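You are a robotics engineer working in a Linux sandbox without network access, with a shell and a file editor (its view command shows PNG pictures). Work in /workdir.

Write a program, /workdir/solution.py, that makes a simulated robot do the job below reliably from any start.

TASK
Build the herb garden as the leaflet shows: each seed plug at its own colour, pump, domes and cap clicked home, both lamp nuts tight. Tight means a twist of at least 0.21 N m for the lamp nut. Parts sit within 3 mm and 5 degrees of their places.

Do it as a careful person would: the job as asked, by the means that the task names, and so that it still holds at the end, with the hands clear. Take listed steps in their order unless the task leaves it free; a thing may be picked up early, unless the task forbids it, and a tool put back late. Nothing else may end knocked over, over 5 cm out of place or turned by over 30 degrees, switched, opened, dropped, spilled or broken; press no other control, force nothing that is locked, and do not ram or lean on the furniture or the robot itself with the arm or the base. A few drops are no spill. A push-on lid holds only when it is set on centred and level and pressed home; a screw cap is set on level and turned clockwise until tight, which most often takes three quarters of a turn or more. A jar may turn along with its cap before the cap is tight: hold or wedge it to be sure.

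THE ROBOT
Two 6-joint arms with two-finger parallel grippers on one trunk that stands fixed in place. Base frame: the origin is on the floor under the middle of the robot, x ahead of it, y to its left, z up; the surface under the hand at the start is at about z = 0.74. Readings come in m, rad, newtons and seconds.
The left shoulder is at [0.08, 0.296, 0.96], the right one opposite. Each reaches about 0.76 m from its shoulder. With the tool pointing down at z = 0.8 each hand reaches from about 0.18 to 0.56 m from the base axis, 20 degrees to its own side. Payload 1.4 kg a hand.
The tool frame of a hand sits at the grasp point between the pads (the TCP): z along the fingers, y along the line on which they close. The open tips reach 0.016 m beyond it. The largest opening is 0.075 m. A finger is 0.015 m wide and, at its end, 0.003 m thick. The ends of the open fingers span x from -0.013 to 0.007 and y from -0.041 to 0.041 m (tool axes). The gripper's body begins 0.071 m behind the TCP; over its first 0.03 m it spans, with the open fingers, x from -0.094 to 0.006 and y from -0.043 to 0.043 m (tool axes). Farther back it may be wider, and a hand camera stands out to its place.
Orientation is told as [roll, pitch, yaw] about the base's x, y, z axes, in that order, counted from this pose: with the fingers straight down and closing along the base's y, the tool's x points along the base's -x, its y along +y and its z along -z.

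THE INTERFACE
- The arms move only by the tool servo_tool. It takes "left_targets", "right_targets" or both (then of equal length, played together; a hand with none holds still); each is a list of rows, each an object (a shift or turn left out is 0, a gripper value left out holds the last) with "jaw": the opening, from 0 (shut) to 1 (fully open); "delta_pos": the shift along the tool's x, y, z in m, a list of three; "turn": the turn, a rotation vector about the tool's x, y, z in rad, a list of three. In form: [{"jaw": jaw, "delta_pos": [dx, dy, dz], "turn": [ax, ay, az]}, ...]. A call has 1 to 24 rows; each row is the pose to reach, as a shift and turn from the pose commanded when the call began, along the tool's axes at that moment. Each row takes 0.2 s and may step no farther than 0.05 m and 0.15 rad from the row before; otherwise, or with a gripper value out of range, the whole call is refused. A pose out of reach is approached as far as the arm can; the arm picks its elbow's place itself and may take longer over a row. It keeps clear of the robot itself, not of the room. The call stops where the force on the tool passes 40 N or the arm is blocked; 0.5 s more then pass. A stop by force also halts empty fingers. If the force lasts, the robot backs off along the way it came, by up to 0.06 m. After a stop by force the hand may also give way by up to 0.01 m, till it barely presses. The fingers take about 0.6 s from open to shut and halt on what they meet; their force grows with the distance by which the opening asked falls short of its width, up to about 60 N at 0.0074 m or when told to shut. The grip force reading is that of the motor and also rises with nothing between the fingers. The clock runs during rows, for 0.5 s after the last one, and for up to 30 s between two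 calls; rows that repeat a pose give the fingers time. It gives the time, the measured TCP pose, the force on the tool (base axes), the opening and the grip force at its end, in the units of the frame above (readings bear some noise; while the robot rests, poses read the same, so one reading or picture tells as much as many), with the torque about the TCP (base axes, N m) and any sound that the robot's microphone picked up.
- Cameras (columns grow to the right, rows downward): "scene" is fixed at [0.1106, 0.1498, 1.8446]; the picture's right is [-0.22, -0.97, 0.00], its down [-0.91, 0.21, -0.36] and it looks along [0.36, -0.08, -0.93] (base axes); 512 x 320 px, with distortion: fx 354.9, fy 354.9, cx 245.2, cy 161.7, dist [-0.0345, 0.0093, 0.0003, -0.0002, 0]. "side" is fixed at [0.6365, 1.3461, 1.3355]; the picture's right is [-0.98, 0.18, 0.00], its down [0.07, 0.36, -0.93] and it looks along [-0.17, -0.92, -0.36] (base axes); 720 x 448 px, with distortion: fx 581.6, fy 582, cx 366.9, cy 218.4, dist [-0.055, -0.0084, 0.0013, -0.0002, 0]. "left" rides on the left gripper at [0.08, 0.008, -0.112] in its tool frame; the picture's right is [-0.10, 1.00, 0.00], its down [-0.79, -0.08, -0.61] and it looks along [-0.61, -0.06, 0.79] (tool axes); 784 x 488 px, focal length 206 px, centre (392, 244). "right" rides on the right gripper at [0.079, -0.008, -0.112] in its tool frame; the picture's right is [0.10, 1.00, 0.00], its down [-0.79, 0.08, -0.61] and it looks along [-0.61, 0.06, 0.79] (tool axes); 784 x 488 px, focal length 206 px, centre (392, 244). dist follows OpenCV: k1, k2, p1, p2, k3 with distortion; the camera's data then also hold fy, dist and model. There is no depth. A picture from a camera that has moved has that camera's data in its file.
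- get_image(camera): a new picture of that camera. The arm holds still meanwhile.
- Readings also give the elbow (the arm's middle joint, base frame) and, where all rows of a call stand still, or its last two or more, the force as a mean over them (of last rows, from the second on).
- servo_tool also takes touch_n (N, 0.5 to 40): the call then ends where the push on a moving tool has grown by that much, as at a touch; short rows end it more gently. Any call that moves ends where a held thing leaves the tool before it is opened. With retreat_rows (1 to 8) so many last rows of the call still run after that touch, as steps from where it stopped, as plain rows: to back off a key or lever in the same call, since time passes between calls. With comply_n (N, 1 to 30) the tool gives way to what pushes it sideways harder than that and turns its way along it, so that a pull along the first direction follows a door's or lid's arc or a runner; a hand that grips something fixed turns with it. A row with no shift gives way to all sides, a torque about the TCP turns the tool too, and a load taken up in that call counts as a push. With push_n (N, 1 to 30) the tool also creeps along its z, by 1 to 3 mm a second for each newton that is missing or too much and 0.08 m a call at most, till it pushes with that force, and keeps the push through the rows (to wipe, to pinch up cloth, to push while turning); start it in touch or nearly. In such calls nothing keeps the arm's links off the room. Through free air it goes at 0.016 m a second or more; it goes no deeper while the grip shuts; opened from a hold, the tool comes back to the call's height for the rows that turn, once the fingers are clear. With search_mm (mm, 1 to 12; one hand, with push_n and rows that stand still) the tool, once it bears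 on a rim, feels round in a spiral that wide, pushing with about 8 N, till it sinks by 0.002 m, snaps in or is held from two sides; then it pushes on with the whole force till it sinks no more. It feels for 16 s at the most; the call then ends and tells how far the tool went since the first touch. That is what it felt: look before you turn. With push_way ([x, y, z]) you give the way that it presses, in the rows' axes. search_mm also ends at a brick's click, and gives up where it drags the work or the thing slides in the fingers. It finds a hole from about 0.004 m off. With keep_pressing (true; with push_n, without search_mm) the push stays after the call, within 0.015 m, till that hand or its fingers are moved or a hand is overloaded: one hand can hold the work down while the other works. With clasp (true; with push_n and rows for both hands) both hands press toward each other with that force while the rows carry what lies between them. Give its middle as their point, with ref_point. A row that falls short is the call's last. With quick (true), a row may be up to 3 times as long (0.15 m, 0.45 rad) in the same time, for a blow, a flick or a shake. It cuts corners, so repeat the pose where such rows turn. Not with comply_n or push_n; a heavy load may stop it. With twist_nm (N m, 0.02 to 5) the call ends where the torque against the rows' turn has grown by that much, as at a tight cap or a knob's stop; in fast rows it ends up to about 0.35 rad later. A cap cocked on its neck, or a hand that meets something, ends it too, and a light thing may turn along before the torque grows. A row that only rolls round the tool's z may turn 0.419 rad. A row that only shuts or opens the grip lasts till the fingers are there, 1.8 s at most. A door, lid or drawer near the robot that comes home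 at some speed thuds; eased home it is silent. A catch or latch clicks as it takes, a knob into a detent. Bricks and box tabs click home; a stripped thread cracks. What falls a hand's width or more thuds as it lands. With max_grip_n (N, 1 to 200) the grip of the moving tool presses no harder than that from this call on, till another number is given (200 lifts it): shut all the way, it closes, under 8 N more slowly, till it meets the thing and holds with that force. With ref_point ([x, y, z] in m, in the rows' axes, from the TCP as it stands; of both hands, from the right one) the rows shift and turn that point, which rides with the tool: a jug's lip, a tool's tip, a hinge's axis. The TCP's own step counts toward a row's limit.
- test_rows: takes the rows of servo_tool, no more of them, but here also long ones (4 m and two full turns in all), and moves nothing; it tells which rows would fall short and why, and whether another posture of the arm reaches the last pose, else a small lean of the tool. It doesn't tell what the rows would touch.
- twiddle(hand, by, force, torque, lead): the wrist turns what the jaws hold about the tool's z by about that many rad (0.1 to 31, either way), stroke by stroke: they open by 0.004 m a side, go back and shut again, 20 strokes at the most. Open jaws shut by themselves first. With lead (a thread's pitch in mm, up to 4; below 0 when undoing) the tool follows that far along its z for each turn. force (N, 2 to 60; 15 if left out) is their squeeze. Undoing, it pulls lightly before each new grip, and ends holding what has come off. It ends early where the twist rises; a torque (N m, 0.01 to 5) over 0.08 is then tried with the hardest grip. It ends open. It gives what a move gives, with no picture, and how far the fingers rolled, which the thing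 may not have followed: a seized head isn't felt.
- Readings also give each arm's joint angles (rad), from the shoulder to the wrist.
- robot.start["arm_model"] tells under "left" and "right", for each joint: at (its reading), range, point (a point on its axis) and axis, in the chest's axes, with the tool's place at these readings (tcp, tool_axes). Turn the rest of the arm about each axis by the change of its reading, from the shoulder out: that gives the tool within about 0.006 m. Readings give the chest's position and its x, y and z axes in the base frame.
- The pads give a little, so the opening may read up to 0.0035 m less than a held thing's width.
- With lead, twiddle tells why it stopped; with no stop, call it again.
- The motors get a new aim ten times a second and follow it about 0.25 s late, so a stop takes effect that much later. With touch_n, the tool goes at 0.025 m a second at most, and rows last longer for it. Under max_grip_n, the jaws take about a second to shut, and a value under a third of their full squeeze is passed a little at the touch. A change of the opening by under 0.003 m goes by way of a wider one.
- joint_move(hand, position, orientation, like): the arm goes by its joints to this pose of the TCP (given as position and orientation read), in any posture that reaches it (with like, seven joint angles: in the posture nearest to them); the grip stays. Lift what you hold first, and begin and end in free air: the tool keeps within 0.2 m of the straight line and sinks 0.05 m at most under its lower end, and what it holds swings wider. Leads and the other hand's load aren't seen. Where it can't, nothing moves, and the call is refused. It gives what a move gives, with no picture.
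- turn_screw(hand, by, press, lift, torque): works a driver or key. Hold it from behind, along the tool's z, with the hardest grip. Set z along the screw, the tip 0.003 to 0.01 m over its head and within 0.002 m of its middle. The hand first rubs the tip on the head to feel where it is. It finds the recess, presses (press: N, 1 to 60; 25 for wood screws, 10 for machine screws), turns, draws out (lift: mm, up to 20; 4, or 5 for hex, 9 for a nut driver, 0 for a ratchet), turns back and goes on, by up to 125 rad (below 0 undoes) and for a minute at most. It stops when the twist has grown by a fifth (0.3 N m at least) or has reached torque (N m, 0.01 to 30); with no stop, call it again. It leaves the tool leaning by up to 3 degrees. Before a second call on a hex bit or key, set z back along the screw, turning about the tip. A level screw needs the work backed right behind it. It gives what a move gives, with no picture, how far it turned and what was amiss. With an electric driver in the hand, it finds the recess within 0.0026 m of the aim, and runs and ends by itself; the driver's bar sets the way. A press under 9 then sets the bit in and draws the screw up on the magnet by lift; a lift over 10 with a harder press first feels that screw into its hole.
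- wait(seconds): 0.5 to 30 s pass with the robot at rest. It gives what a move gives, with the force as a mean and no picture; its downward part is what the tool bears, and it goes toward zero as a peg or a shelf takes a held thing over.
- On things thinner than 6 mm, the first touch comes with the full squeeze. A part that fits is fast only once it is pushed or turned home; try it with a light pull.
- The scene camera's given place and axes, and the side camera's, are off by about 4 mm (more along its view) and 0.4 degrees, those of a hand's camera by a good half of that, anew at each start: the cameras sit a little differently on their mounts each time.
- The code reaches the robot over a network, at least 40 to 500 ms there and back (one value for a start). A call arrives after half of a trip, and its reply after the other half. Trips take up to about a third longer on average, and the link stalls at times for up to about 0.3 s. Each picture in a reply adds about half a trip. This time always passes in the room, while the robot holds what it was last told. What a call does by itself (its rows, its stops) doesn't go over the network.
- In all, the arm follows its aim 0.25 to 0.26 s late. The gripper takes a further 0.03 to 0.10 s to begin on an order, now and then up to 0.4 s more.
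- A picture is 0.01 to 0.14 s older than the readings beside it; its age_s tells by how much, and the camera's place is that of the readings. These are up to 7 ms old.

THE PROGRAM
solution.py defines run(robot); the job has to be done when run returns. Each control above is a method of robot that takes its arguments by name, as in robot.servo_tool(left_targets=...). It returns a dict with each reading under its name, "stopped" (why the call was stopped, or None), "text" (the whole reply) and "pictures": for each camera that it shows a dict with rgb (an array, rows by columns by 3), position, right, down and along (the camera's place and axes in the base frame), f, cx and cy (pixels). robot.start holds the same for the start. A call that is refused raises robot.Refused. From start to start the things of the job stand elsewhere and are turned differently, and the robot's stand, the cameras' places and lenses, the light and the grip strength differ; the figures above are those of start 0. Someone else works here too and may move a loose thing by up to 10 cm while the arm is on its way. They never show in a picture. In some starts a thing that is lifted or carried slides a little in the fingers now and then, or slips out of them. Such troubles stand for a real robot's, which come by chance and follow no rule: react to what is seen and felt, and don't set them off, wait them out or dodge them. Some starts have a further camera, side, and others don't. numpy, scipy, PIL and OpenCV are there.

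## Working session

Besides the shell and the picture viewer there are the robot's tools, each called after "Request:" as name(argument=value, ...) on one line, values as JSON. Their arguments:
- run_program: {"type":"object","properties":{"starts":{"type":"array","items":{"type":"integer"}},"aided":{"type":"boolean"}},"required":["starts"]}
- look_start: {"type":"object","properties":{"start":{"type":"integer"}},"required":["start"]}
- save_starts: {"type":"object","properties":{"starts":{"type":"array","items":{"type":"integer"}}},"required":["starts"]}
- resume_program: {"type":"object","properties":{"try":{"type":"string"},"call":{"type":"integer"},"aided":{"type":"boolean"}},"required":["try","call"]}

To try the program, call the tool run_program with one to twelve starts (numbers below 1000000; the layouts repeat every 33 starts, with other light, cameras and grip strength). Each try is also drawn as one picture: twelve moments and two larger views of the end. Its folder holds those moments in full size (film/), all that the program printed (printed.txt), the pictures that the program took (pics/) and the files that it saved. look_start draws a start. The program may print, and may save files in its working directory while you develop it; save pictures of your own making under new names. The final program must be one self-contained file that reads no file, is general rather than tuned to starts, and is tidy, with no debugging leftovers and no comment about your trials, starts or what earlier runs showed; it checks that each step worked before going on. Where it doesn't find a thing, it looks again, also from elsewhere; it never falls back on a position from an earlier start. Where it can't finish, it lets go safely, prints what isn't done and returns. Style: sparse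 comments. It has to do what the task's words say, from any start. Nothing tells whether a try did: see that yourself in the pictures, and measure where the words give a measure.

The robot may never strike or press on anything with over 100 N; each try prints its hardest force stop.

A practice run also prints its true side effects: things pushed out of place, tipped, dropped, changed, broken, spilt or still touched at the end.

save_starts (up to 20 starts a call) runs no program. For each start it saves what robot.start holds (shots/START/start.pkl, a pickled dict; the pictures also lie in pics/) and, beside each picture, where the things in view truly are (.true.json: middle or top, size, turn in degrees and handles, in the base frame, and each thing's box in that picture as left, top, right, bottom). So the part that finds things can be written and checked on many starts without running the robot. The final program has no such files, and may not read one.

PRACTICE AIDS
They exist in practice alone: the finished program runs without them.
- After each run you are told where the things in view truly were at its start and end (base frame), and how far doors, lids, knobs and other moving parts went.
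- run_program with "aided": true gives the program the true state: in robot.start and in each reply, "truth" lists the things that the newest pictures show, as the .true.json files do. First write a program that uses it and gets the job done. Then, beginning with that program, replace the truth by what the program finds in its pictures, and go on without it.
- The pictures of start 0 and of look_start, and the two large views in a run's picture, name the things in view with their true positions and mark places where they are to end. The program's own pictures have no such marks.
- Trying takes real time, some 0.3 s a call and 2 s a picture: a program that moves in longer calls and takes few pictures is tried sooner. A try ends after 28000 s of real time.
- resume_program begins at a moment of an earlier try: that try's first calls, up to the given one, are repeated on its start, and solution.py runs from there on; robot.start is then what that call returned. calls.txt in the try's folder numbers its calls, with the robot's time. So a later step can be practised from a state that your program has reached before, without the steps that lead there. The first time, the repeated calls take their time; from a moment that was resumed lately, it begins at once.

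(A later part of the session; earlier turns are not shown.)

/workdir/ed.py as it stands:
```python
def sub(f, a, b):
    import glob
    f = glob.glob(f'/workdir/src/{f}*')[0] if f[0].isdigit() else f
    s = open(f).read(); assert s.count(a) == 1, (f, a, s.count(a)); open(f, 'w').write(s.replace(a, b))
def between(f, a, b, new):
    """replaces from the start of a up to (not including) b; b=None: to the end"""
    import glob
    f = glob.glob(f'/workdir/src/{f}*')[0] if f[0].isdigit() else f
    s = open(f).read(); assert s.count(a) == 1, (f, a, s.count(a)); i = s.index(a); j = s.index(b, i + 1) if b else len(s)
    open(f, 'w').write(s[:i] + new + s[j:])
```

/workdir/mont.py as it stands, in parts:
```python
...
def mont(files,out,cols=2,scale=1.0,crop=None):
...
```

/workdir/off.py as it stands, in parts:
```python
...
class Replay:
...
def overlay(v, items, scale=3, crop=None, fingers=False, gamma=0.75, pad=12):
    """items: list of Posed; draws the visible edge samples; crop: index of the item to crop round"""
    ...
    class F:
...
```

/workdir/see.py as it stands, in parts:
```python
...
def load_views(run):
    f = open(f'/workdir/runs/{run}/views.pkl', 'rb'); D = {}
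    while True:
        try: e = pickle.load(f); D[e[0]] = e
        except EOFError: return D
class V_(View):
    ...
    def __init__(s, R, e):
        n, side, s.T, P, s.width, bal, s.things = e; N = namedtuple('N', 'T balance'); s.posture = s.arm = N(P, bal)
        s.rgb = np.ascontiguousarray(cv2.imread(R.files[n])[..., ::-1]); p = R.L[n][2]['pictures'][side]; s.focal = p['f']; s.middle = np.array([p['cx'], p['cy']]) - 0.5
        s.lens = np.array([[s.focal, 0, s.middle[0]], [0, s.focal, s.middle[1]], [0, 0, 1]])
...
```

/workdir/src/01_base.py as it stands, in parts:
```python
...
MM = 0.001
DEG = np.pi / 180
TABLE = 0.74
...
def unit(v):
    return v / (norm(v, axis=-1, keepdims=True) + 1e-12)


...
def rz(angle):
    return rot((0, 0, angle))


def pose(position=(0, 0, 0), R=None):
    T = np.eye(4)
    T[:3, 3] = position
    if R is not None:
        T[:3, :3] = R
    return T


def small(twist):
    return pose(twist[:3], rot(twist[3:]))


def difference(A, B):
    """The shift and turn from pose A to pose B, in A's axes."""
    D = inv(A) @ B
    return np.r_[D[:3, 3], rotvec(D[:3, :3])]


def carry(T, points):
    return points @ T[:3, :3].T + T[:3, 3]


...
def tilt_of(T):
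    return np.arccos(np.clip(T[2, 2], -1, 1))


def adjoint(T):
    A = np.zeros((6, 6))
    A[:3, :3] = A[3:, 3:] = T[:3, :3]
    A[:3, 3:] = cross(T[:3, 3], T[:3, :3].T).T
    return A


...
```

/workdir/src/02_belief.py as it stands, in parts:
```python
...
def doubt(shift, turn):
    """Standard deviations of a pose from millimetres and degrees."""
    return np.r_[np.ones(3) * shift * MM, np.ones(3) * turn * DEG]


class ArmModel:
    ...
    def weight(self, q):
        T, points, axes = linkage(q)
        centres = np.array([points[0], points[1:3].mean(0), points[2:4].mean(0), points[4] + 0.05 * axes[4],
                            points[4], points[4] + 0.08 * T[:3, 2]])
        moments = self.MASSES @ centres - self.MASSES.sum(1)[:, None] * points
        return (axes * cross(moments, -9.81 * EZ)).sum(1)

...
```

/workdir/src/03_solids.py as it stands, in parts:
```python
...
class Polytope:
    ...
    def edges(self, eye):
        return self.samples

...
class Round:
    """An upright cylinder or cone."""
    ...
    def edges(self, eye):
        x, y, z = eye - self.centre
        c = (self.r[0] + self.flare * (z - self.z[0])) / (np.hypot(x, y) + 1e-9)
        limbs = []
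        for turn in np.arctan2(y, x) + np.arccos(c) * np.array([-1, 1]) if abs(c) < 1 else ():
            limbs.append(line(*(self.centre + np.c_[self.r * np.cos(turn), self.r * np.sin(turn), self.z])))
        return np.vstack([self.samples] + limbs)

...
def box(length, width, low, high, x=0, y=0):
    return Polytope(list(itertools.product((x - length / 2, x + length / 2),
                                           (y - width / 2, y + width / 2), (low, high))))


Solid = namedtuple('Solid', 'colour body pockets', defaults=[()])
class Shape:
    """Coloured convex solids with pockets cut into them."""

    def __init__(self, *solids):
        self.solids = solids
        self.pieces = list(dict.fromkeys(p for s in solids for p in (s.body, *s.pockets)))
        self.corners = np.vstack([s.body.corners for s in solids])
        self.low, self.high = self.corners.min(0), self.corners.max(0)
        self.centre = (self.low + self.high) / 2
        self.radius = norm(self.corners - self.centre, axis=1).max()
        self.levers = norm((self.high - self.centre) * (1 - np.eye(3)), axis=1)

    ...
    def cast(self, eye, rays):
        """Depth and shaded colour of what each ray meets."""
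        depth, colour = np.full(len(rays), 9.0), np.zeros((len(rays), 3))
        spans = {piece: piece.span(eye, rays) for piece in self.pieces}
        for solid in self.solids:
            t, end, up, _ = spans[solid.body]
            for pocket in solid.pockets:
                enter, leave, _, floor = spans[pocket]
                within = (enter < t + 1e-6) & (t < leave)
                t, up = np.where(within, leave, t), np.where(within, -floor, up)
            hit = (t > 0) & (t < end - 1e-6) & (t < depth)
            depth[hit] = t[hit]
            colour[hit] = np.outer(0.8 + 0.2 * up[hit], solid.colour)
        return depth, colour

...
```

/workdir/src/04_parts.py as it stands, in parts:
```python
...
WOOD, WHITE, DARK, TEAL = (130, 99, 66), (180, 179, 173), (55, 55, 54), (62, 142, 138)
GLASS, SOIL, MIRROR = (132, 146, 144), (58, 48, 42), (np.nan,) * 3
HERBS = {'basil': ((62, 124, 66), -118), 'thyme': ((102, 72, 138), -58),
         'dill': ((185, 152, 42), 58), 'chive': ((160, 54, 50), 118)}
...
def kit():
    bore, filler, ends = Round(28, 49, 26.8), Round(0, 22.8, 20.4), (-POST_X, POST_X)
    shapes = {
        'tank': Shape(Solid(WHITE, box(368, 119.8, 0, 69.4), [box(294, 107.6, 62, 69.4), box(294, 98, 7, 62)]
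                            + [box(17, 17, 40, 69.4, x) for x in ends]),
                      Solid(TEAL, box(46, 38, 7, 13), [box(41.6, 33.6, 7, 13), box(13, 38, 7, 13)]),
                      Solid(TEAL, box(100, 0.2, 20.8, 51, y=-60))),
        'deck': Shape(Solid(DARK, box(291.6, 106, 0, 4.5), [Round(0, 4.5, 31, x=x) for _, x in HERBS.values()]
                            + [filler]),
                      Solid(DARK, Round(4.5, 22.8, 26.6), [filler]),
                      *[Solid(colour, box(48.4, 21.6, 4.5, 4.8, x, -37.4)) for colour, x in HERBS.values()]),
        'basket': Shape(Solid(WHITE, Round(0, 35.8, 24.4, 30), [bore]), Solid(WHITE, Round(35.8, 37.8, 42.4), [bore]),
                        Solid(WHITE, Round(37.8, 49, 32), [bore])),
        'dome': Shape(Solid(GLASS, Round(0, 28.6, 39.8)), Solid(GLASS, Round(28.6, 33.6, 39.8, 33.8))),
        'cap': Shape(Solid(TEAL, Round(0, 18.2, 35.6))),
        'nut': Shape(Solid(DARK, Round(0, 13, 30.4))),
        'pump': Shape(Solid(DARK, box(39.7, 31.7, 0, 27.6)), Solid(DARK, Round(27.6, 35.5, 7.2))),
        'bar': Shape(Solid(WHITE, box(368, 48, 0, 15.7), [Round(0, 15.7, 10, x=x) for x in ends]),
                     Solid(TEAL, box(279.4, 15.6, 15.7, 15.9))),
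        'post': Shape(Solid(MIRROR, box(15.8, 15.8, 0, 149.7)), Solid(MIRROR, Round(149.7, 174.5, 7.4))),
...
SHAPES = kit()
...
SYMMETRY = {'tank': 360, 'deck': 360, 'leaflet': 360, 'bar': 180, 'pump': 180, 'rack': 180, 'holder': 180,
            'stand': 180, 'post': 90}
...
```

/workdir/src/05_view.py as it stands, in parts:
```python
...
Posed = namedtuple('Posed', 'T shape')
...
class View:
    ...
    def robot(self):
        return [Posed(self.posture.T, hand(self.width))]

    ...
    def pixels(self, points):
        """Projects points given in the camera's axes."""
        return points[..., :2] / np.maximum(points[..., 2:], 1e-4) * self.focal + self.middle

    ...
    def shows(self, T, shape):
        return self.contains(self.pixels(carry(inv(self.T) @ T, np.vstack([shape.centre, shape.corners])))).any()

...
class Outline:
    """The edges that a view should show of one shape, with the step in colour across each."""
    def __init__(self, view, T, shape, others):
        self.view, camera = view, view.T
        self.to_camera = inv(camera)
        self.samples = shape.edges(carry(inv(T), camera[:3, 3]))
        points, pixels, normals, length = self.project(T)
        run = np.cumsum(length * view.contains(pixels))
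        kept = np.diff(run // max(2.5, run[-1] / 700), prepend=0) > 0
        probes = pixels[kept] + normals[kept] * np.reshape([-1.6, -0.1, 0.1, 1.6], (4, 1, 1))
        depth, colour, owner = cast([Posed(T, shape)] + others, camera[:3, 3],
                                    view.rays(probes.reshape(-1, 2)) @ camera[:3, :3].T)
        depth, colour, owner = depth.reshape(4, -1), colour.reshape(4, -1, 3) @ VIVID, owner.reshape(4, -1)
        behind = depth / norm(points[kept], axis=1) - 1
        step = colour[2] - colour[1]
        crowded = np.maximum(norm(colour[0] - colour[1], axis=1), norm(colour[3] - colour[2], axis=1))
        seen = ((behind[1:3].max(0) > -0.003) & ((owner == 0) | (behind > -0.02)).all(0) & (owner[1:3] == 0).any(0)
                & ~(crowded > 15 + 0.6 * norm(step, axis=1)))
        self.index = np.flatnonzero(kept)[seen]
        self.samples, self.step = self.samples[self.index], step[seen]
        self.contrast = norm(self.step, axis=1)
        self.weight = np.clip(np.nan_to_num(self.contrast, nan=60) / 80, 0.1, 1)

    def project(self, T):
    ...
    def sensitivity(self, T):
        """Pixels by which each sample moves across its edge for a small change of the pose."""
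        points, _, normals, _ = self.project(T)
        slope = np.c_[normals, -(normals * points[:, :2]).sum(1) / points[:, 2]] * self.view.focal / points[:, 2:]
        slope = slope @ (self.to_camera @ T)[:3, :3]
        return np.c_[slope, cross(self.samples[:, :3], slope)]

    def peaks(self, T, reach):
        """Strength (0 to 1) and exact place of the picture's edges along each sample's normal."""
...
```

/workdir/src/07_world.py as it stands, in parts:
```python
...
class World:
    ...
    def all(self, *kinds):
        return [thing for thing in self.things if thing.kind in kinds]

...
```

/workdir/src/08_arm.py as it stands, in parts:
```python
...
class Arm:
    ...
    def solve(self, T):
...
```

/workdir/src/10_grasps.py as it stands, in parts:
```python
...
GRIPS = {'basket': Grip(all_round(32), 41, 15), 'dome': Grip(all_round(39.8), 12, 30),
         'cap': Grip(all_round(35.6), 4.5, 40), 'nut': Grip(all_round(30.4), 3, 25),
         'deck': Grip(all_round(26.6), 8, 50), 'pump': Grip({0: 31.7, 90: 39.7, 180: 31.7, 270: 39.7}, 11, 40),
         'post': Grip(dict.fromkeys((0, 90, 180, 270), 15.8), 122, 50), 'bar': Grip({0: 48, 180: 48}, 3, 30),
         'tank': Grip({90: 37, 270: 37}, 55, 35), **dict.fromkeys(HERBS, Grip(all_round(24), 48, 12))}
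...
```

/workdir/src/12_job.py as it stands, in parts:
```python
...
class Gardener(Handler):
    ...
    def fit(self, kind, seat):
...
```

```bash
cd /workdir && cat > exp/dims3.py <<'EOF'
"""dims3.py KIND RUNS: fits a part's dimensions over the logged close views, each with its own pose"""
import sys;sys.path[:0]=['/workdir']
from see import *
def basket(d0=24.4,d1=30,f0=36,f1=39,h1=46,h=49,co=33,c2=31,ci=27):
    b=Round(f0-6,h,ci);return Shape(Solid(WHITE, Round(0,f0,d0,d1),[b]), Solid(WHITE, Round(f0,f1,42), [b]),Solid(WHITE, Round(f1,h1,co), [b]),Solid(WHITE, Round(h1,h,co,c2), [b]))
def dome(h1=28.6,h=33.6,d2=33.8): return Shape(Solid(GLASS, Round(0,h1,40)), Solid(GLASS, Round(h1,h,40,d2)))
def cap(h=18.2): return Shape(Solid(TEAL, Round(0,h,35.6)))
def nut(h=13): return Shape(Solid(DARK, Round(0,h,30.4)))
def basil(d0=18.7,d1=24,h1=41.3,h=59): return Shape(Solid(SOIL, Round(0,h1,d0,d1)), Solid(HERBS['basil'][0], Round(h1,h,24)))
kind=sys.argv[1];F=globals()[kind];x=np.array(F.__defaults__,float);x+=0.013*np.sin(np.arange(len(x))+1);x0=x.copy();obs=[]
for run in sys.argv[2:]:
    R=Replay(run)
    for n,e in load_views(run).items():
        v=V_(R,e)
        for k,T,_ in v.things:
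            if k==kind and v.shows(T,SHAPES[k]) and norm(T[:3,3]-v.T[:3,3])<0.21:
                obs.append([v,T,v.robot()+[Posed(U,SHAPES[c]) for c,U,_ in v.things if U is not T]+[Posed(pose((0.5,0,TABLE)),Shape(Solid(WOOD,box(600,1400,-30,-15))))],n,T])
print(len(obs));prior=np.diag(doubt(2,(2,2,0.01))**-2);swell=0
for sig in (1.5,1.2,1,0.8,0.7,0.6,0.6):
    S=F(*x);D=[F(*(x+e*1e-3)) for e in np.eye(len(x))];m=len(x)+1;H=np.diag(np.r_[np.ones(m-1)/4,1]);b=np.r_[(x0-x)/4,0];keep=[];sup=[]
    for ob in obs:
        v,T,others,n,T0=ob;o=Outline(v,T,S,others)
        if len(o.samples)<20: continue
        Jp=o.sensitivity(T);eye=carry(inv(T),v.T[:3,3]);E0=S.edges(eye)
        Jd=np.array([((E[o.index,:3]-o.samples[:,:3])*Jp[:,:3]).sum(1)/1e-3 if len(E)==len(E0) else np.zeros(len(Jp)) for E in (d.edges(eye) for d in D)]).T
        st,pl=o.peaks(T,4);w=st*np.exp(-(pl/sig)**2/2);sup.append((st*np.exp(-(pl/1.2)**2/2)).max(1)@o.weight/o.weight.sum());w*=(np.maximum(o.weight,0.3)/(0.1+w.sum(1))/0.7**2)[:,None]
        A=np.c_[Jp,Jd,np.tanh(np.nan_to_num(o.step).sum(1)/100)];N=A.T*w.sum(1)@A;g=A.T@(w*pl).sum(1);N[:6,:6]+=prior;g[:6]+=prior@difference(T,T0);K=inv(N[:6,:6])
        H+=N[6:,6:]-N[6:,:6]@K@N[:6,6:];b+=g[6:]-N[6:,:6]@K@g[:6];keep.append((ob,K,g,N))
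    d=np.linalg.solve(H,b);x+=d[:-1]
    for ob,K,g,N in keep: ob[1]=ob[1]@small(K@(g[:6]-N[:6,6:]@d))
    print(' '.join(f'{n}={v:.1f}' for n,v in zip(F.__code__.co_varnames,x)),'swell %.2f'%d[-1],np.percentile(sup,(5,50)).round(2))
EOF
time python exp/dims3.py basket 021_start4; python exp/dims3.py basil 021_start4
```

```text
72
d0=24.2 d1=30.1 f0=35.7 f1=38.1 h1=45.6 h=48.7 co=33.3 c2=31.4 ci=27.0 swell -0.21 [0.55 0.66]
d0=24.2 d1=30.1 f0=35.4 f1=37.9 h1=45.4 h=48.6 co=33.5 c2=31.5 ci=27.1 swell -0.26 [0.58 0.69]
d0=24.2 d1=30.1 f0=35.4 f1=37.9 h1=45.3 h=48.5 co=33.6 c2=31.6 ci=27.1 swell -0.24 [0.59 0.69]
d0=24.3 d1=30.1 f0=35.3 f1=38.0 h1=45.3 h=48.4 co=33.5 c2=31.6 ci=26.9 swell -0.10 [0.59 0.7 ]
d0=24.4 d1=30.2 f0=35.4 f1=38.2 h1=45.3 h=48.5 co=33.4 c2=31.6 ci=26.9 swell -0.07 [0.59 0.72]
d0=24.4 d1=30.3 f0=35.5 f1=38.3 h1=45.4 h=48.5 co=33.3 c2=31.6 ci=26.9 swell -0.07 [0.59 0.72]
d0=24.4 d1=30.4 f0=35.5 f1=38.3 h1=45.3 h=48.6 co=33.3 c2=31.6 ci=26.9 swell -0.08 [0.59 0.73]
6
d0=19.4 d1=24.4 h1=40.0 h=58.2 swell 0.30 [0.11 0.88]
d0=20.1 d1=25.1 h1=40.1 h=58.6 swell -0.02 [0.23 0.88]
d0=20.2 d1=25.2 h1=39.8 h=58.5 swell -0.03 [0.26 0.89]
d0=20.1 d1=25.2 h1=39.6 h=58.4 swell 0.02 [0.27 0.89]
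d0=20.1 d1=25.2 h1=39.4 h=58.3 swell -0.01 [0.26 0.89]
d0=19.9 d1=25.3 h1=39.3 h=58.2 swell 0.00 [0.27 0.9 ]
d0=19.9 d1=25.3 h1=39.2 h=58.1 swell 0.02 [0.27 0.9 ]
real	0m6.186s
user	0m6.063s
sys	0m0.064s
```

```bash
cd /workdir && cat > p_.py <<'EOF'
from ed import *
between('04',"        'basket': Shape(","        'dome'",'''        'basket': Shape(*[Solid(WHITE, ring, [bore]) for ring in (
            Round(0, 35.6, 24.4, 30.3), Round(35.6, 38.4, 42), Round(38.4, 45.4, 33.3), Round(45.4, 48.7, 33.3, 31.6))]),
''')
sub('04',"Round(28, 49, 26.8)","Round(30, 48.7, 26.9)")
EOF
python p_.py; cat > exp/refit.py <<'EOF'
"""refit.py RUN held anchor CALLS: held part's foot in the anchor's axes, both fitted afresh"""
import sys;sys.path[:0]=['/workdir']
from see import *
run=sys.argv[1];R=Replay(run);D=load_views(run)
for n in map(int,sys.argv[4:]):
    v=V_(R,D[n]);out=[]
    for kind,sig in zip(sys.argv[2:4],(doubt(2,(2,2,0)),doubt(2,0.5))):
        k,T,_=max((t for t in v.things if t[0]==kind),key=lambda t:t[2]-norm(t[1][:3,3]-v.posture.T[:3,3]))
        others=[Posed(U,SHAPES[c]) for c,U,_ in v.things if U is not T]+[Posed(pose((0.5,0,TABLE)),Shape(Solid(WOOD,box(600,1400,-30,-15))))]
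        m=fit([v],T,SHAPES[k],np.diag(sig**2),others);m=fit([v],m.T,SHAPES[k],np.diag(sig**2),others);out.append((T,m))
    (A,a),(B,b)=out
    print(n,'was',((inv(B)@A)[:3,3]/MM).round(1),'now',((inv(b.T)@a.T)[:3,3]/MM).round(1),'tilt',((inv(b.T)@a.T)[:2,2]/DEG).round(1),'%.2f %.2f'%(a.support,b.support),'eye',unit((inv(B)@v.T)[:3,3]-(inv(B)@A)[:3,3]).round(2))
EOF
python exp/refit.py 021_start4 basket deck 49 69 74 95 101 127 135 142 150 162 172 180 183 186 55 80 107
```

```text
49 was [-115.2    2.5   13.7] now [-115.2    3.3   14.9] tilt [-2.3 -3.8] 0.58 0.91 eye [-0.43 -0.31  0.85]
69 was [-57.8   1.3  12.3] now [-55.    2.2  13.6] tilt [-4.9 -3. ] 0.60 0.90 eye [-0.35 -0.36  0.87]
74 was [-55.5   2.7  11.4] now [-53.3   2.7  12.6] tilt [-4.5 -2.2] 0.60 0.90 eye [-0.35 -0.36  0.87]
95 was [60.8 -0.2 10.8] now [60.7 -0.6 11.8] tilt [-1.7 -1.3] 0.67 0.86 eye [-0.54 -0.46  0.7 ]
101 was [59.8  0.8 10.7] now [59.7  0.8 11.5] tilt [-1.2 -1.4] 0.67 0.86 eye [-0.53 -0.47  0.71]
127 was [119.8   1.3  15.9] now [117.7  -0.2  16.9] tilt [1.2 1.1] 0.71 0.85 eye [-0.71 -0.53  0.46]
135 was [119.1   0.6  12.7] now [117.4  -0.7  13.5] tilt [1.6 1.2] 0.71 0.87 eye [-0.71 -0.53  0.47]
142 was [119.7   1.3  13.3] now [118.2  -0.   13.9] tilt [1.7 1.2] 0.71 0.87 eye [-0.7  -0.53  0.47]
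150 was [119.2   0.3  12.8] now [117.9  -0.8  13.4] tilt [2.4 1.7] 0.71 0.86 eye [-0.7  -0.53  0.48]
162 was [117.8   0.1  13.7] now [116.3  -1.3  14.2] tilt [3.1 2.2] 0.72 0.87 eye [-0.69 -0.53  0.49]
172 was [121.3   2.2  17.8] now [119.5   1.   18.4] tilt [2.8 2.2] 0.72 0.86 eye [-0.7  -0.53  0.49]
180 was [119.3   0.9  12.9] now [117.8  -0.3  13.3] tilt [3.6 2.5] 0.72 0.87 eye [-0.69 -0.52  0.5 ]
183 was [116.7  -1.  -29. ] now [116.3  -1.1 -28.8] tilt [1.6 0.5] 0.73 0.80 eye [-0.7  -0.53  0.48]
186 was [117.7  -0.4 -31.2] now [117.6  -0.2 -31.2] tilt [-0.2 -0.2] 0.90 0.82 eye [-0.65 -0.49  0.57]
55 was [-119.3   -0.9  -29.4] now [-117.7    0.1  -30.4] tilt [-1.  -0.4] 0.82 0.96 eye [-0.35 -0.25  0.9 ]
80 was [-58.1  -0.  -30.6] now [-56.7   0.2 -31.2] tilt [-0.9 -0.7] 0.86 0.90 eye [-0.29 -0.29  0.91]
107 was [ 59.    0.2 -31.7] now [ 58.7  -0.3 -30.9] tilt [-0.1 -0.2] 0.88 0.84 eye [-0.5  -0.43  0.75]
```

```bash
cd /workdir && cat >> exp/refit.py <<'EOF'
    ims=globals().setdefault('ims',[]);S=SHAPES[sys.argv[2]];c=v.pixels(carry(inv(v.T)@A,S.centre));r=45
    ims+=[overlay(v,[Posed(T,S)],200/r,(*(c-r),*(c+r))) for T in (A,a.T)]+[overlay(v,[],200/r,(*(c-r),*(c+r)))]
mont(ims,'/workdir/v/a.png',3)
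EOF
python exp/refit.py 021_start4 basket deck 69 95
```

```text
69 was [-57.8   1.3  12.3] now [-55.    2.2  13.6] tilt [-4.9 -3. ] 0.60 0.90 eye [-0.35 -0.36  0.87]
95 was [60.8 -0.2 10.8] now [60.7 -0.6 11.8] tilt [-1.7 -1.3] 0.67 0.86 eye [-0.54 -0.46  0.7 ]
```

View /workdir/v/a.png

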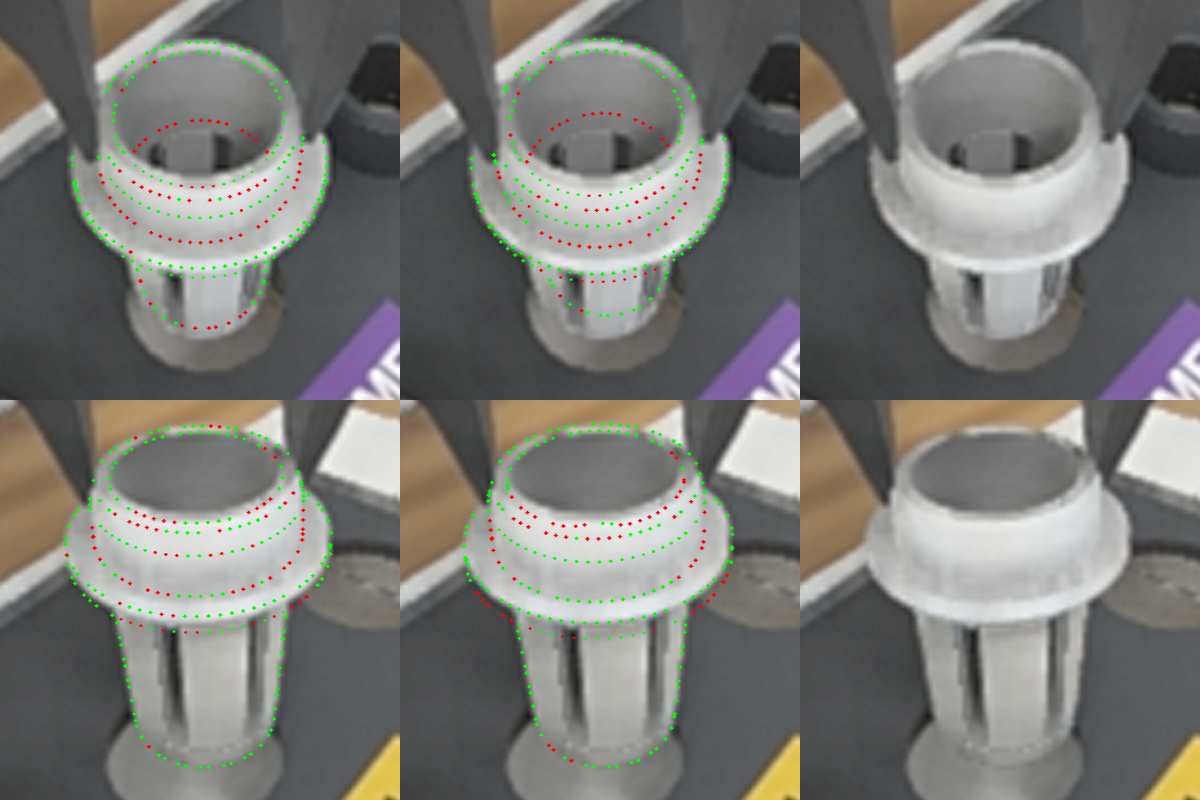

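```bash
cd /workdir && cat > exp/bench.py <<'EOF'
"""bench.py KIND RUNS: refits upright parts with a loose prior; tilt toward the camera should be 0"""
import sys;sys.path[:0]=['/workdir']
from see import *
kind=sys.argv[1];rows=[];rng=np.random.default_rng(0)
for run in sys.argv[2:]:
    R=Replay(run)
    for n,e in load_views(run).items():
        v=V_(R,e)
        for k,T,main in v.things:
            if (k==kind or kind=='plug' and k in HERBS) and main and tilt_of(T)<0.1:
                others=[Posed(U,SHAPES[c]) for c,U,_ in v.things if U is not T]+[Posed(pose((0.5,0,TABLE)),Shape(Solid(WOOD,box(600,1400,-30,-15))))]
                d=v.T[:3,3]-T[:3,3];A=pose(T[:3,3],rz(np.arctan2(d[1],d[0])));M=adjoint(pose(SHAPES[k].centre));C=M*doubt(2,(3,3,2*(k in SYMMETRY)))**2@M.T
                m=fit([v],T@small(M@(rng.normal(size=6)*doubt(0.7,1))),SHAPES[k],C,others);m=fit([v],m.T,SHAPES[k],C,others);D=inv(A)@m.T
                rows.append((abs(v.width/MM-min(GRIPS[k].widths.values()))<3,np.arccos(unit(d)[2])/DEG,*D[:3,3]/MM,*D[:2,2]/DEG,m.support))
rows=np.array(rows);np.set_printoptions(precision=2)
for held in (0,1):
    for a,b in ((0,25),(25,36),(36,52),(52,90)):
        r=rows[(rows[:,0]==held)&(rows[:,1]>a)&(rows[:,1]<=b),2:]
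        if len(r): print('held' if held else 'free',a,b,len(r),'mean',r.mean(0),'sd',r.std(0))
EOF
python exp/bench.py basket 021_start4; for k in plug pump nut cap deck; do echo $k; python exp/bench.py $k 021_start4 019_start4 019_start3 019_start10; done
cat > p_.py <<'EOF'
from ed import *
sub('03',"0.8 + 0.2 * up[hit]","0.88 + 0.1 * up[hit]")
sub('03',"""    def __init__(self, *solids):
        self.solids = solids
""","""    def __init__(self, *solids, smooth=False):
        self.solids, self.smooth = solids, smooth
""")
sub('04',"33.3, 31.6))]),","33.3, 31.6))],\n            smooth=True),")
sub('05',"""        seen = ((behind[1:3].max(0) > -0.003) & ((owner == 0) | (behind > -0.02)).all(0) & (owner[1:3] == 0).any(0)
                & ~(crowded > 15 + 0.6 * norm(step, axis=1)))
""","""        contour = behind[1:3].max(0) > 0.01
        seen = ((behind[1:3].max(0) > -0.003) & ((owner == 0) | (behind > -0.02)).all(0) & (owner[1:3] == 0).any(0)
                & ~(crowded > 15 + 0.6 * norm(step, axis=1)) & (contour | (not shape.smooth)))
""")
sub('05',"""        self.weight = np.clip(np.nan_to_num(self.contrast, nan=60) / 80, 0.1, 1)
""","""        shading = 0.1 * (norm(colour[1], axis=1) * contour)[seen]
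        self.weight = np.clip(np.nan_to_num(self.contrast + shading, nan=60) / 80, 0.1, 1)
""")
EOF
python p_.py; echo NEW;python exp/bench.py basket 021_start4; for k in plug pump nut cap deck; do echo $k; python exp/bench.py $k 021_start4 019_start4 019_start3 019_start10; done
```

```text
free 0 25 1 mean [-1.01  0.51 -0.08  0.9  -0.1   0.86] sd [0. 0. 0. 0. 0. 0.]
free 25 36 5 mean [-0.27 -0.09  0.18  0.93  0.03  0.81] sd [0.89 0.09 0.92 0.54 0.23 0.05]
free 36 52 2 mean [0.56 0.01 0.75 0.3  0.2  0.81] sd [0.03 0.11 0.04 0.41 0.17 0.06]
free 52 90 2 mean [ 0.57 -0.12  0.16 -0.13 -0.06  0.82] sd [0.05 0.06 0.18 0.03 0.02 0.09]
held 25 36 12 mean [ 0.13  0.55  1.42  1.32 -1.09  0.61] sd [2.81 0.92 0.75 5.09 1.56 0.05]
held 36 52 7 mean [ 0.33 -0.05  0.95  1.55  0.22  0.68] sd [0.87 0.03 0.4  0.91 0.13 0.06]
held 52 90 17 mean [ 1.38  0.07  0.37 -1.9  -0.07  0.7 ] sd [1.15 0.07 0.38 2.77 0.27 0.02]
plug
free 25 36 7 mean [ 0.44 -0.05 -0.27 -0.39  0.09  0.95] sd [1.54 0.12 0.7  1.86 0.19 0.03]
held 25 36 6 mean [ 0.52  0.01  0.42 -0.2  -0.02  0.92] sd [0.58 0.05 1.12 0.42 0.61 0.03]
held 36 52 3 mean [ 0.54 -0.02  0.2   0.15  0.34  0.89] sd [0.07 0.08 0.1  0.78 0.54 0.02]
pump
free 25 36 5 mean [ 0.34 -0.47 -0.65 -0.64 -0.27  0.74] sd [1.54 1.05 0.86 2.87 0.53 0.36]
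free 36 52 3 mean [-0.72 -0.1  -0.56  1.19  0.92  0.63] sd [0.39 0.12 0.09 1.3  0.78 0.4 ]
held 36 52 9 mean [ 0.5   0.04  0.05 -1.57 -0.14  0.79] sd [1.1  0.37 0.92 1.39 0.48 0.1 ]
nut
free 25 36 4 mean [-0.56  0.05 -0.78  1.85 -0.27  0.91] sd [0.34 0.07 0.5  1.16 0.65 0.02]
held 36 52 4 mean [-0.09  0.05 -0.09 -0.   -0.03  0.93] sd [0.21 0.05 0.24 0.69 0.69 0.01]
cap
free 25 36 2 mean [-0.2   0.02 -0.18  0.99  0.04  0.93] sd [0.07 0.   0.05 0.13 0.25 0.04]
held 36 52 2 mean [-0.07 -0.03 -0.12 -0.4   0.65  0.85] sd [0.14 0.03 0.16 0.08 1.   0.05]
deck
free 25 36 6 mean [-0.37 -0.56  0.03 -0.12 -0.05  0.78] sd [1.1  1.21 0.11 0.07 0.06 0.19]
free 36 52 35 mean [ 0.03 -0.02  0.01 -0.63 -0.61  0.88] sd [0.15 0.2  0.4  1.21 1.68 0.02]
free 52 90 2 mean [ 0.34 -0.33 -0.02 -0.13  0.12  0.86] sd [0.76 0.62 0.33 0.43 0.07 0.09]
held 36 52 25 mean [ 0.07 -0.01  0.02 -1.26  0.1   0.87] sd [0.14 0.05 0.08 1.07 0.49 0.04]
NEW
free 0 25 1 mean [-0.95  0.35 -0.58  0.2   0.26  0.92] sd [0. 0. 0. 0. 0. 0.]
free 25 36 5 mean [-0.5   0.18 -0.34  0.53 -0.23  0.91] sd [1.04 0.38 1.51 0.28 0.61 0.02]
free 36 52 2 mean [0.88 0.03 1.28 0.57 0.16 0.93] sd [0.29 0.08 0.25 0.48 0.14 0.01]
free 52 90 2 mean [ 0.5  -0.07  0.72  0.76 -0.04  0.93] sd [0.49 0.02 0.14 0.2  0.11 0.03]
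held 25 36 12 mean [ 3.15  0.28  1.95 -3.5  -0.65  0.91] sd [2.82 0.72 0.95 5.61 1.11 0.06]
held 36 52 7 mean [-0.27  0.1   0.37 -0.53 -0.19  0.9 ] sd [1.4  0.09 0.8  1.03 0.37 0.04]
held 52 90 17 mean [ 1.86 -0.06  0.64 -3.75  0.19  0.89] sd [0.59 0.06 0.22 1.29 0.24 0.02]
plug
free 25 36 7 mean [ 0.73 -0.04 -0.23 -0.69  0.07  0.96] sd [2.17 0.14 0.74 2.5  0.2  0.03]
held 25 36 6 mean [ 0.51  0.    0.43 -0.16  0.    0.92] sd [0.55 0.04 1.06 0.41 0.6  0.03]
held 36 52 3 mean [ 0.53 -0.02  0.24  0.23  0.34  0.91] sd [0.1  0.07 0.12 0.75 0.53 0.02]
pump
free 25 36 5 mean [ 0.49 -0.4  -0.51 -0.76 -0.43  0.75] sd [1.55 0.93 0.91 3.02 0.93 0.36]
free 36 52 3 mean [-0.64  0.02 -0.52  1.29  0.94  0.64] sd [0.2  0.08 0.02 1.1  0.9  0.4 ]
held 36 52 9 mean [ 0.57  0.09  0.09 -1.66 -0.23  0.78] sd [1.19 0.45 0.96 1.42 0.72 0.11]
nut
free 25 36 4 mean [-0.46  0.01 -0.66  1.42 -0.03  0.92] sd [0.33 0.11 0.51 0.83 0.8  0.03]
held 36 52 4 mean [-0.79  0.01 -0.72  2.09  0.57  0.95] sd [0.2  0.11 0.16 1.78 0.94 0.01]
cap
free 25 36 2 mean [-0.27  0.04 -0.22  1.12 -0.05  0.92] sd [0.09 0.01 0.08 0.17 0.27 0.04]
held 36 52 2 mean [-0.04 -0.05 -0.09 -0.28  0.76  0.86] sd [0.14 0.04 0.17 0.01 1.21 0.04]
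deck
free 25 36 6 mean [-0.44 -0.53 -0.04 -0.08 -0.05  0.78] sd [1.12 1.21 0.1  0.1  0.06 0.18]
free 36 52 35 mean [ 0.02 -0.02  0.02 -0.61 -0.56  0.88] sd [0.15 0.2  0.46 1.24 1.76 0.03]
free 52 90 2 mean [ 0.22 -0.38  1.16  0.41  1.97  0.87] sd [0.85 0.54 0.88 0.94 1.8  0.08]
held 36 52 25 mean [ 0.06 -0.01  0.02 -1.27  0.11  0.87] sd [0.14 0.05 0.08 1.07 0.49 0.04]
```

```bash
cd /workdir && sed -i 's/doubt(2,(2,2,0))/doubt(2,(.4,.4,0))/' exp/refit.py && python exp/refit.py 021_start4 basket deck 49 69 74 95 101 127 135 142 150 162 172 180 183 186 55 80 107 && python exp/refit.py 021_start4 basket deck 69 127 >/dev/null
```

```text
49 was [-115.2    2.5   13.7] now [-117.     0.9   15.6] tilt [ 0.4 -0.4] 0.89 0.91 eye [-0.43 -0.31  0.85]
69 was [-57.8   1.3  12.3] now [-59.7  -0.7  14. ] tilt [1.9 1.2] 0.94 0.90 eye [-0.35 -0.36  0.87]
74 was [-55.5   2.7  11.4] now [-57.1   0.5  13. ] tilt [1.3 1. ] 0.92 0.89 eye [-0.35 -0.36  0.87]
95 was [60.8 -0.2 10.8] now [61.6  0.2 10.9] tilt [0.3 0.6] 0.91 0.85 eye [-0.54 -0.46  0.7 ]
101 was [59.8  0.8 10.7] now [61.2  1.9 10.3] tilt [0.7 0.5] 0.91 0.86 eye [-0.53 -0.47  0.71]
127 was [119.8   1.3  15.9] now [117.6  -0.2  17. ] tilt [1.7 1.3] 0.89 0.84 eye [-0.71 -0.53  0.46]
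135 was [119.1   0.6  12.7] now [117.8  -0.3  13.3] tilt [2.1 1.4] 0.89 0.86 eye [-0.71 -0.53  0.47]
142 was [119.7   1.3  13.3] now [118.3   0.2  13.9] tilt [2.3 1.4] 0.89 0.86 eye [-0.7  -0.53  0.47]
150 was [119.2   0.3  12.8] now [118.3  -0.4  13.3] tilt [2.8 1.8] 0.89 0.84 eye [-0.7  -0.53  0.48]
162 was [117.8   0.1  13.7] now [116.5  -0.8  14.4] tilt [3.3 2. ] 0.89 0.86 eye [-0.69 -0.53  0.49]
172 was [121.3   2.2  17.8] now [119.4   1.1  18.6] tilt [3.2 2. ] 0.87 0.85 eye [-0.7  -0.53  0.49]
180 was [119.3   0.9  12.9] now [117.5  -0.2  14. ] tilt [3.2 2.1] 0.91 0.86 eye [-0.69 -0.52  0.5 ]
183 was [116.7  -1.  -29. ] now [115.9  -1.3 -28.4] tilt [1.4 0.2] 0.95 0.83 eye [-0.7  -0.53  0.48]
186 was [117.7  -0.4 -31.2] now [116.8  -0.9 -30.5] tilt [-0.2 -0.3] 0.93 0.82 eye [-0.65 -0.49  0.57]
55 was [-119.3   -0.9  -29.4] now [-118.7   -0.6  -30.2] tilt [0.4 0.4] 0.90 0.96 eye [-0.35 -0.25  0.9 ]
80 was [-58.1  -0.  -30.6] now [-57.1   0.2 -31.6] tilt [ 0.2 -0.4] 0.93 0.90 eye [-0.29 -0.29  0.91]
107 was [ 59.    0.2 -31.7] now [ 58.1  -0.6 -30.2] tilt [ 0.  -0.3] 0.94 0.84 eye [-0.5  -0.43  0.75]
```

View /workdir/v/a.png

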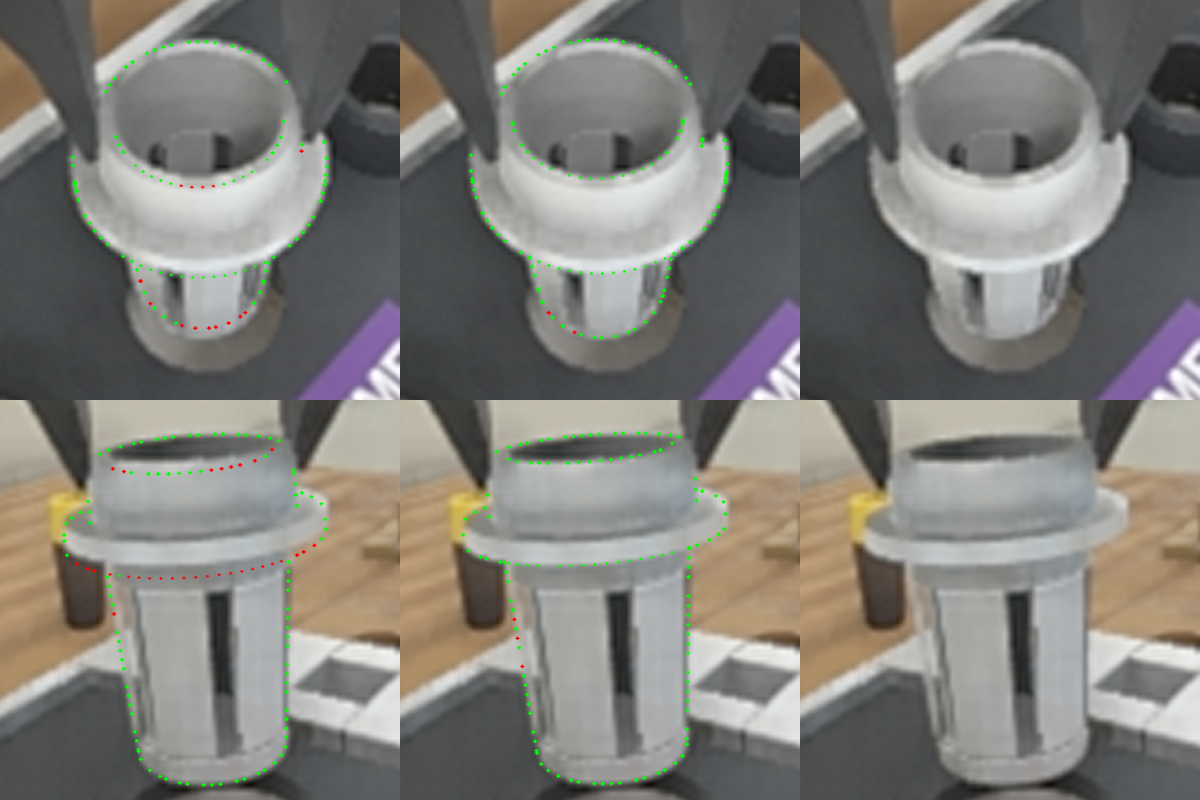

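```bash
cd /workdir && sed -i 's/Round(f0,f1,42), \[b\])/Round(f0,f1,42.25), [b])/; s/co,c2), \[b\]))/co,c2), [b]),smooth=True)/; s/f0=36,f1=39,h1=46,h=49,co=33,c2=31,ci=27/f0=35.8,f1=38.6,h1=45.7,h=49,co=33.4,c2=31.8,ci=27/' exp/dims3.py && sed -i 's/^for sig in (1.5,/for sig in (2,2,1.5,1.5,/' exp/dims3.py && python exp/dims3.py basket 021_start4 | tail -2
```

```text
d0=24.4 d1=30.6 f0=35.8 f1=38.8 h1=47.0 h=48.9 co=33.0 c2=31.7 ci=27.0 swell -0.22 [0.79 0.92]
d0=24.5 d1=30.5 f0=35.8 f1=38.8 h1=47.0 h=48.9 co=33.0 c2=31.7 ci=27.0 swell -0.20 [0.79 0.92]
```

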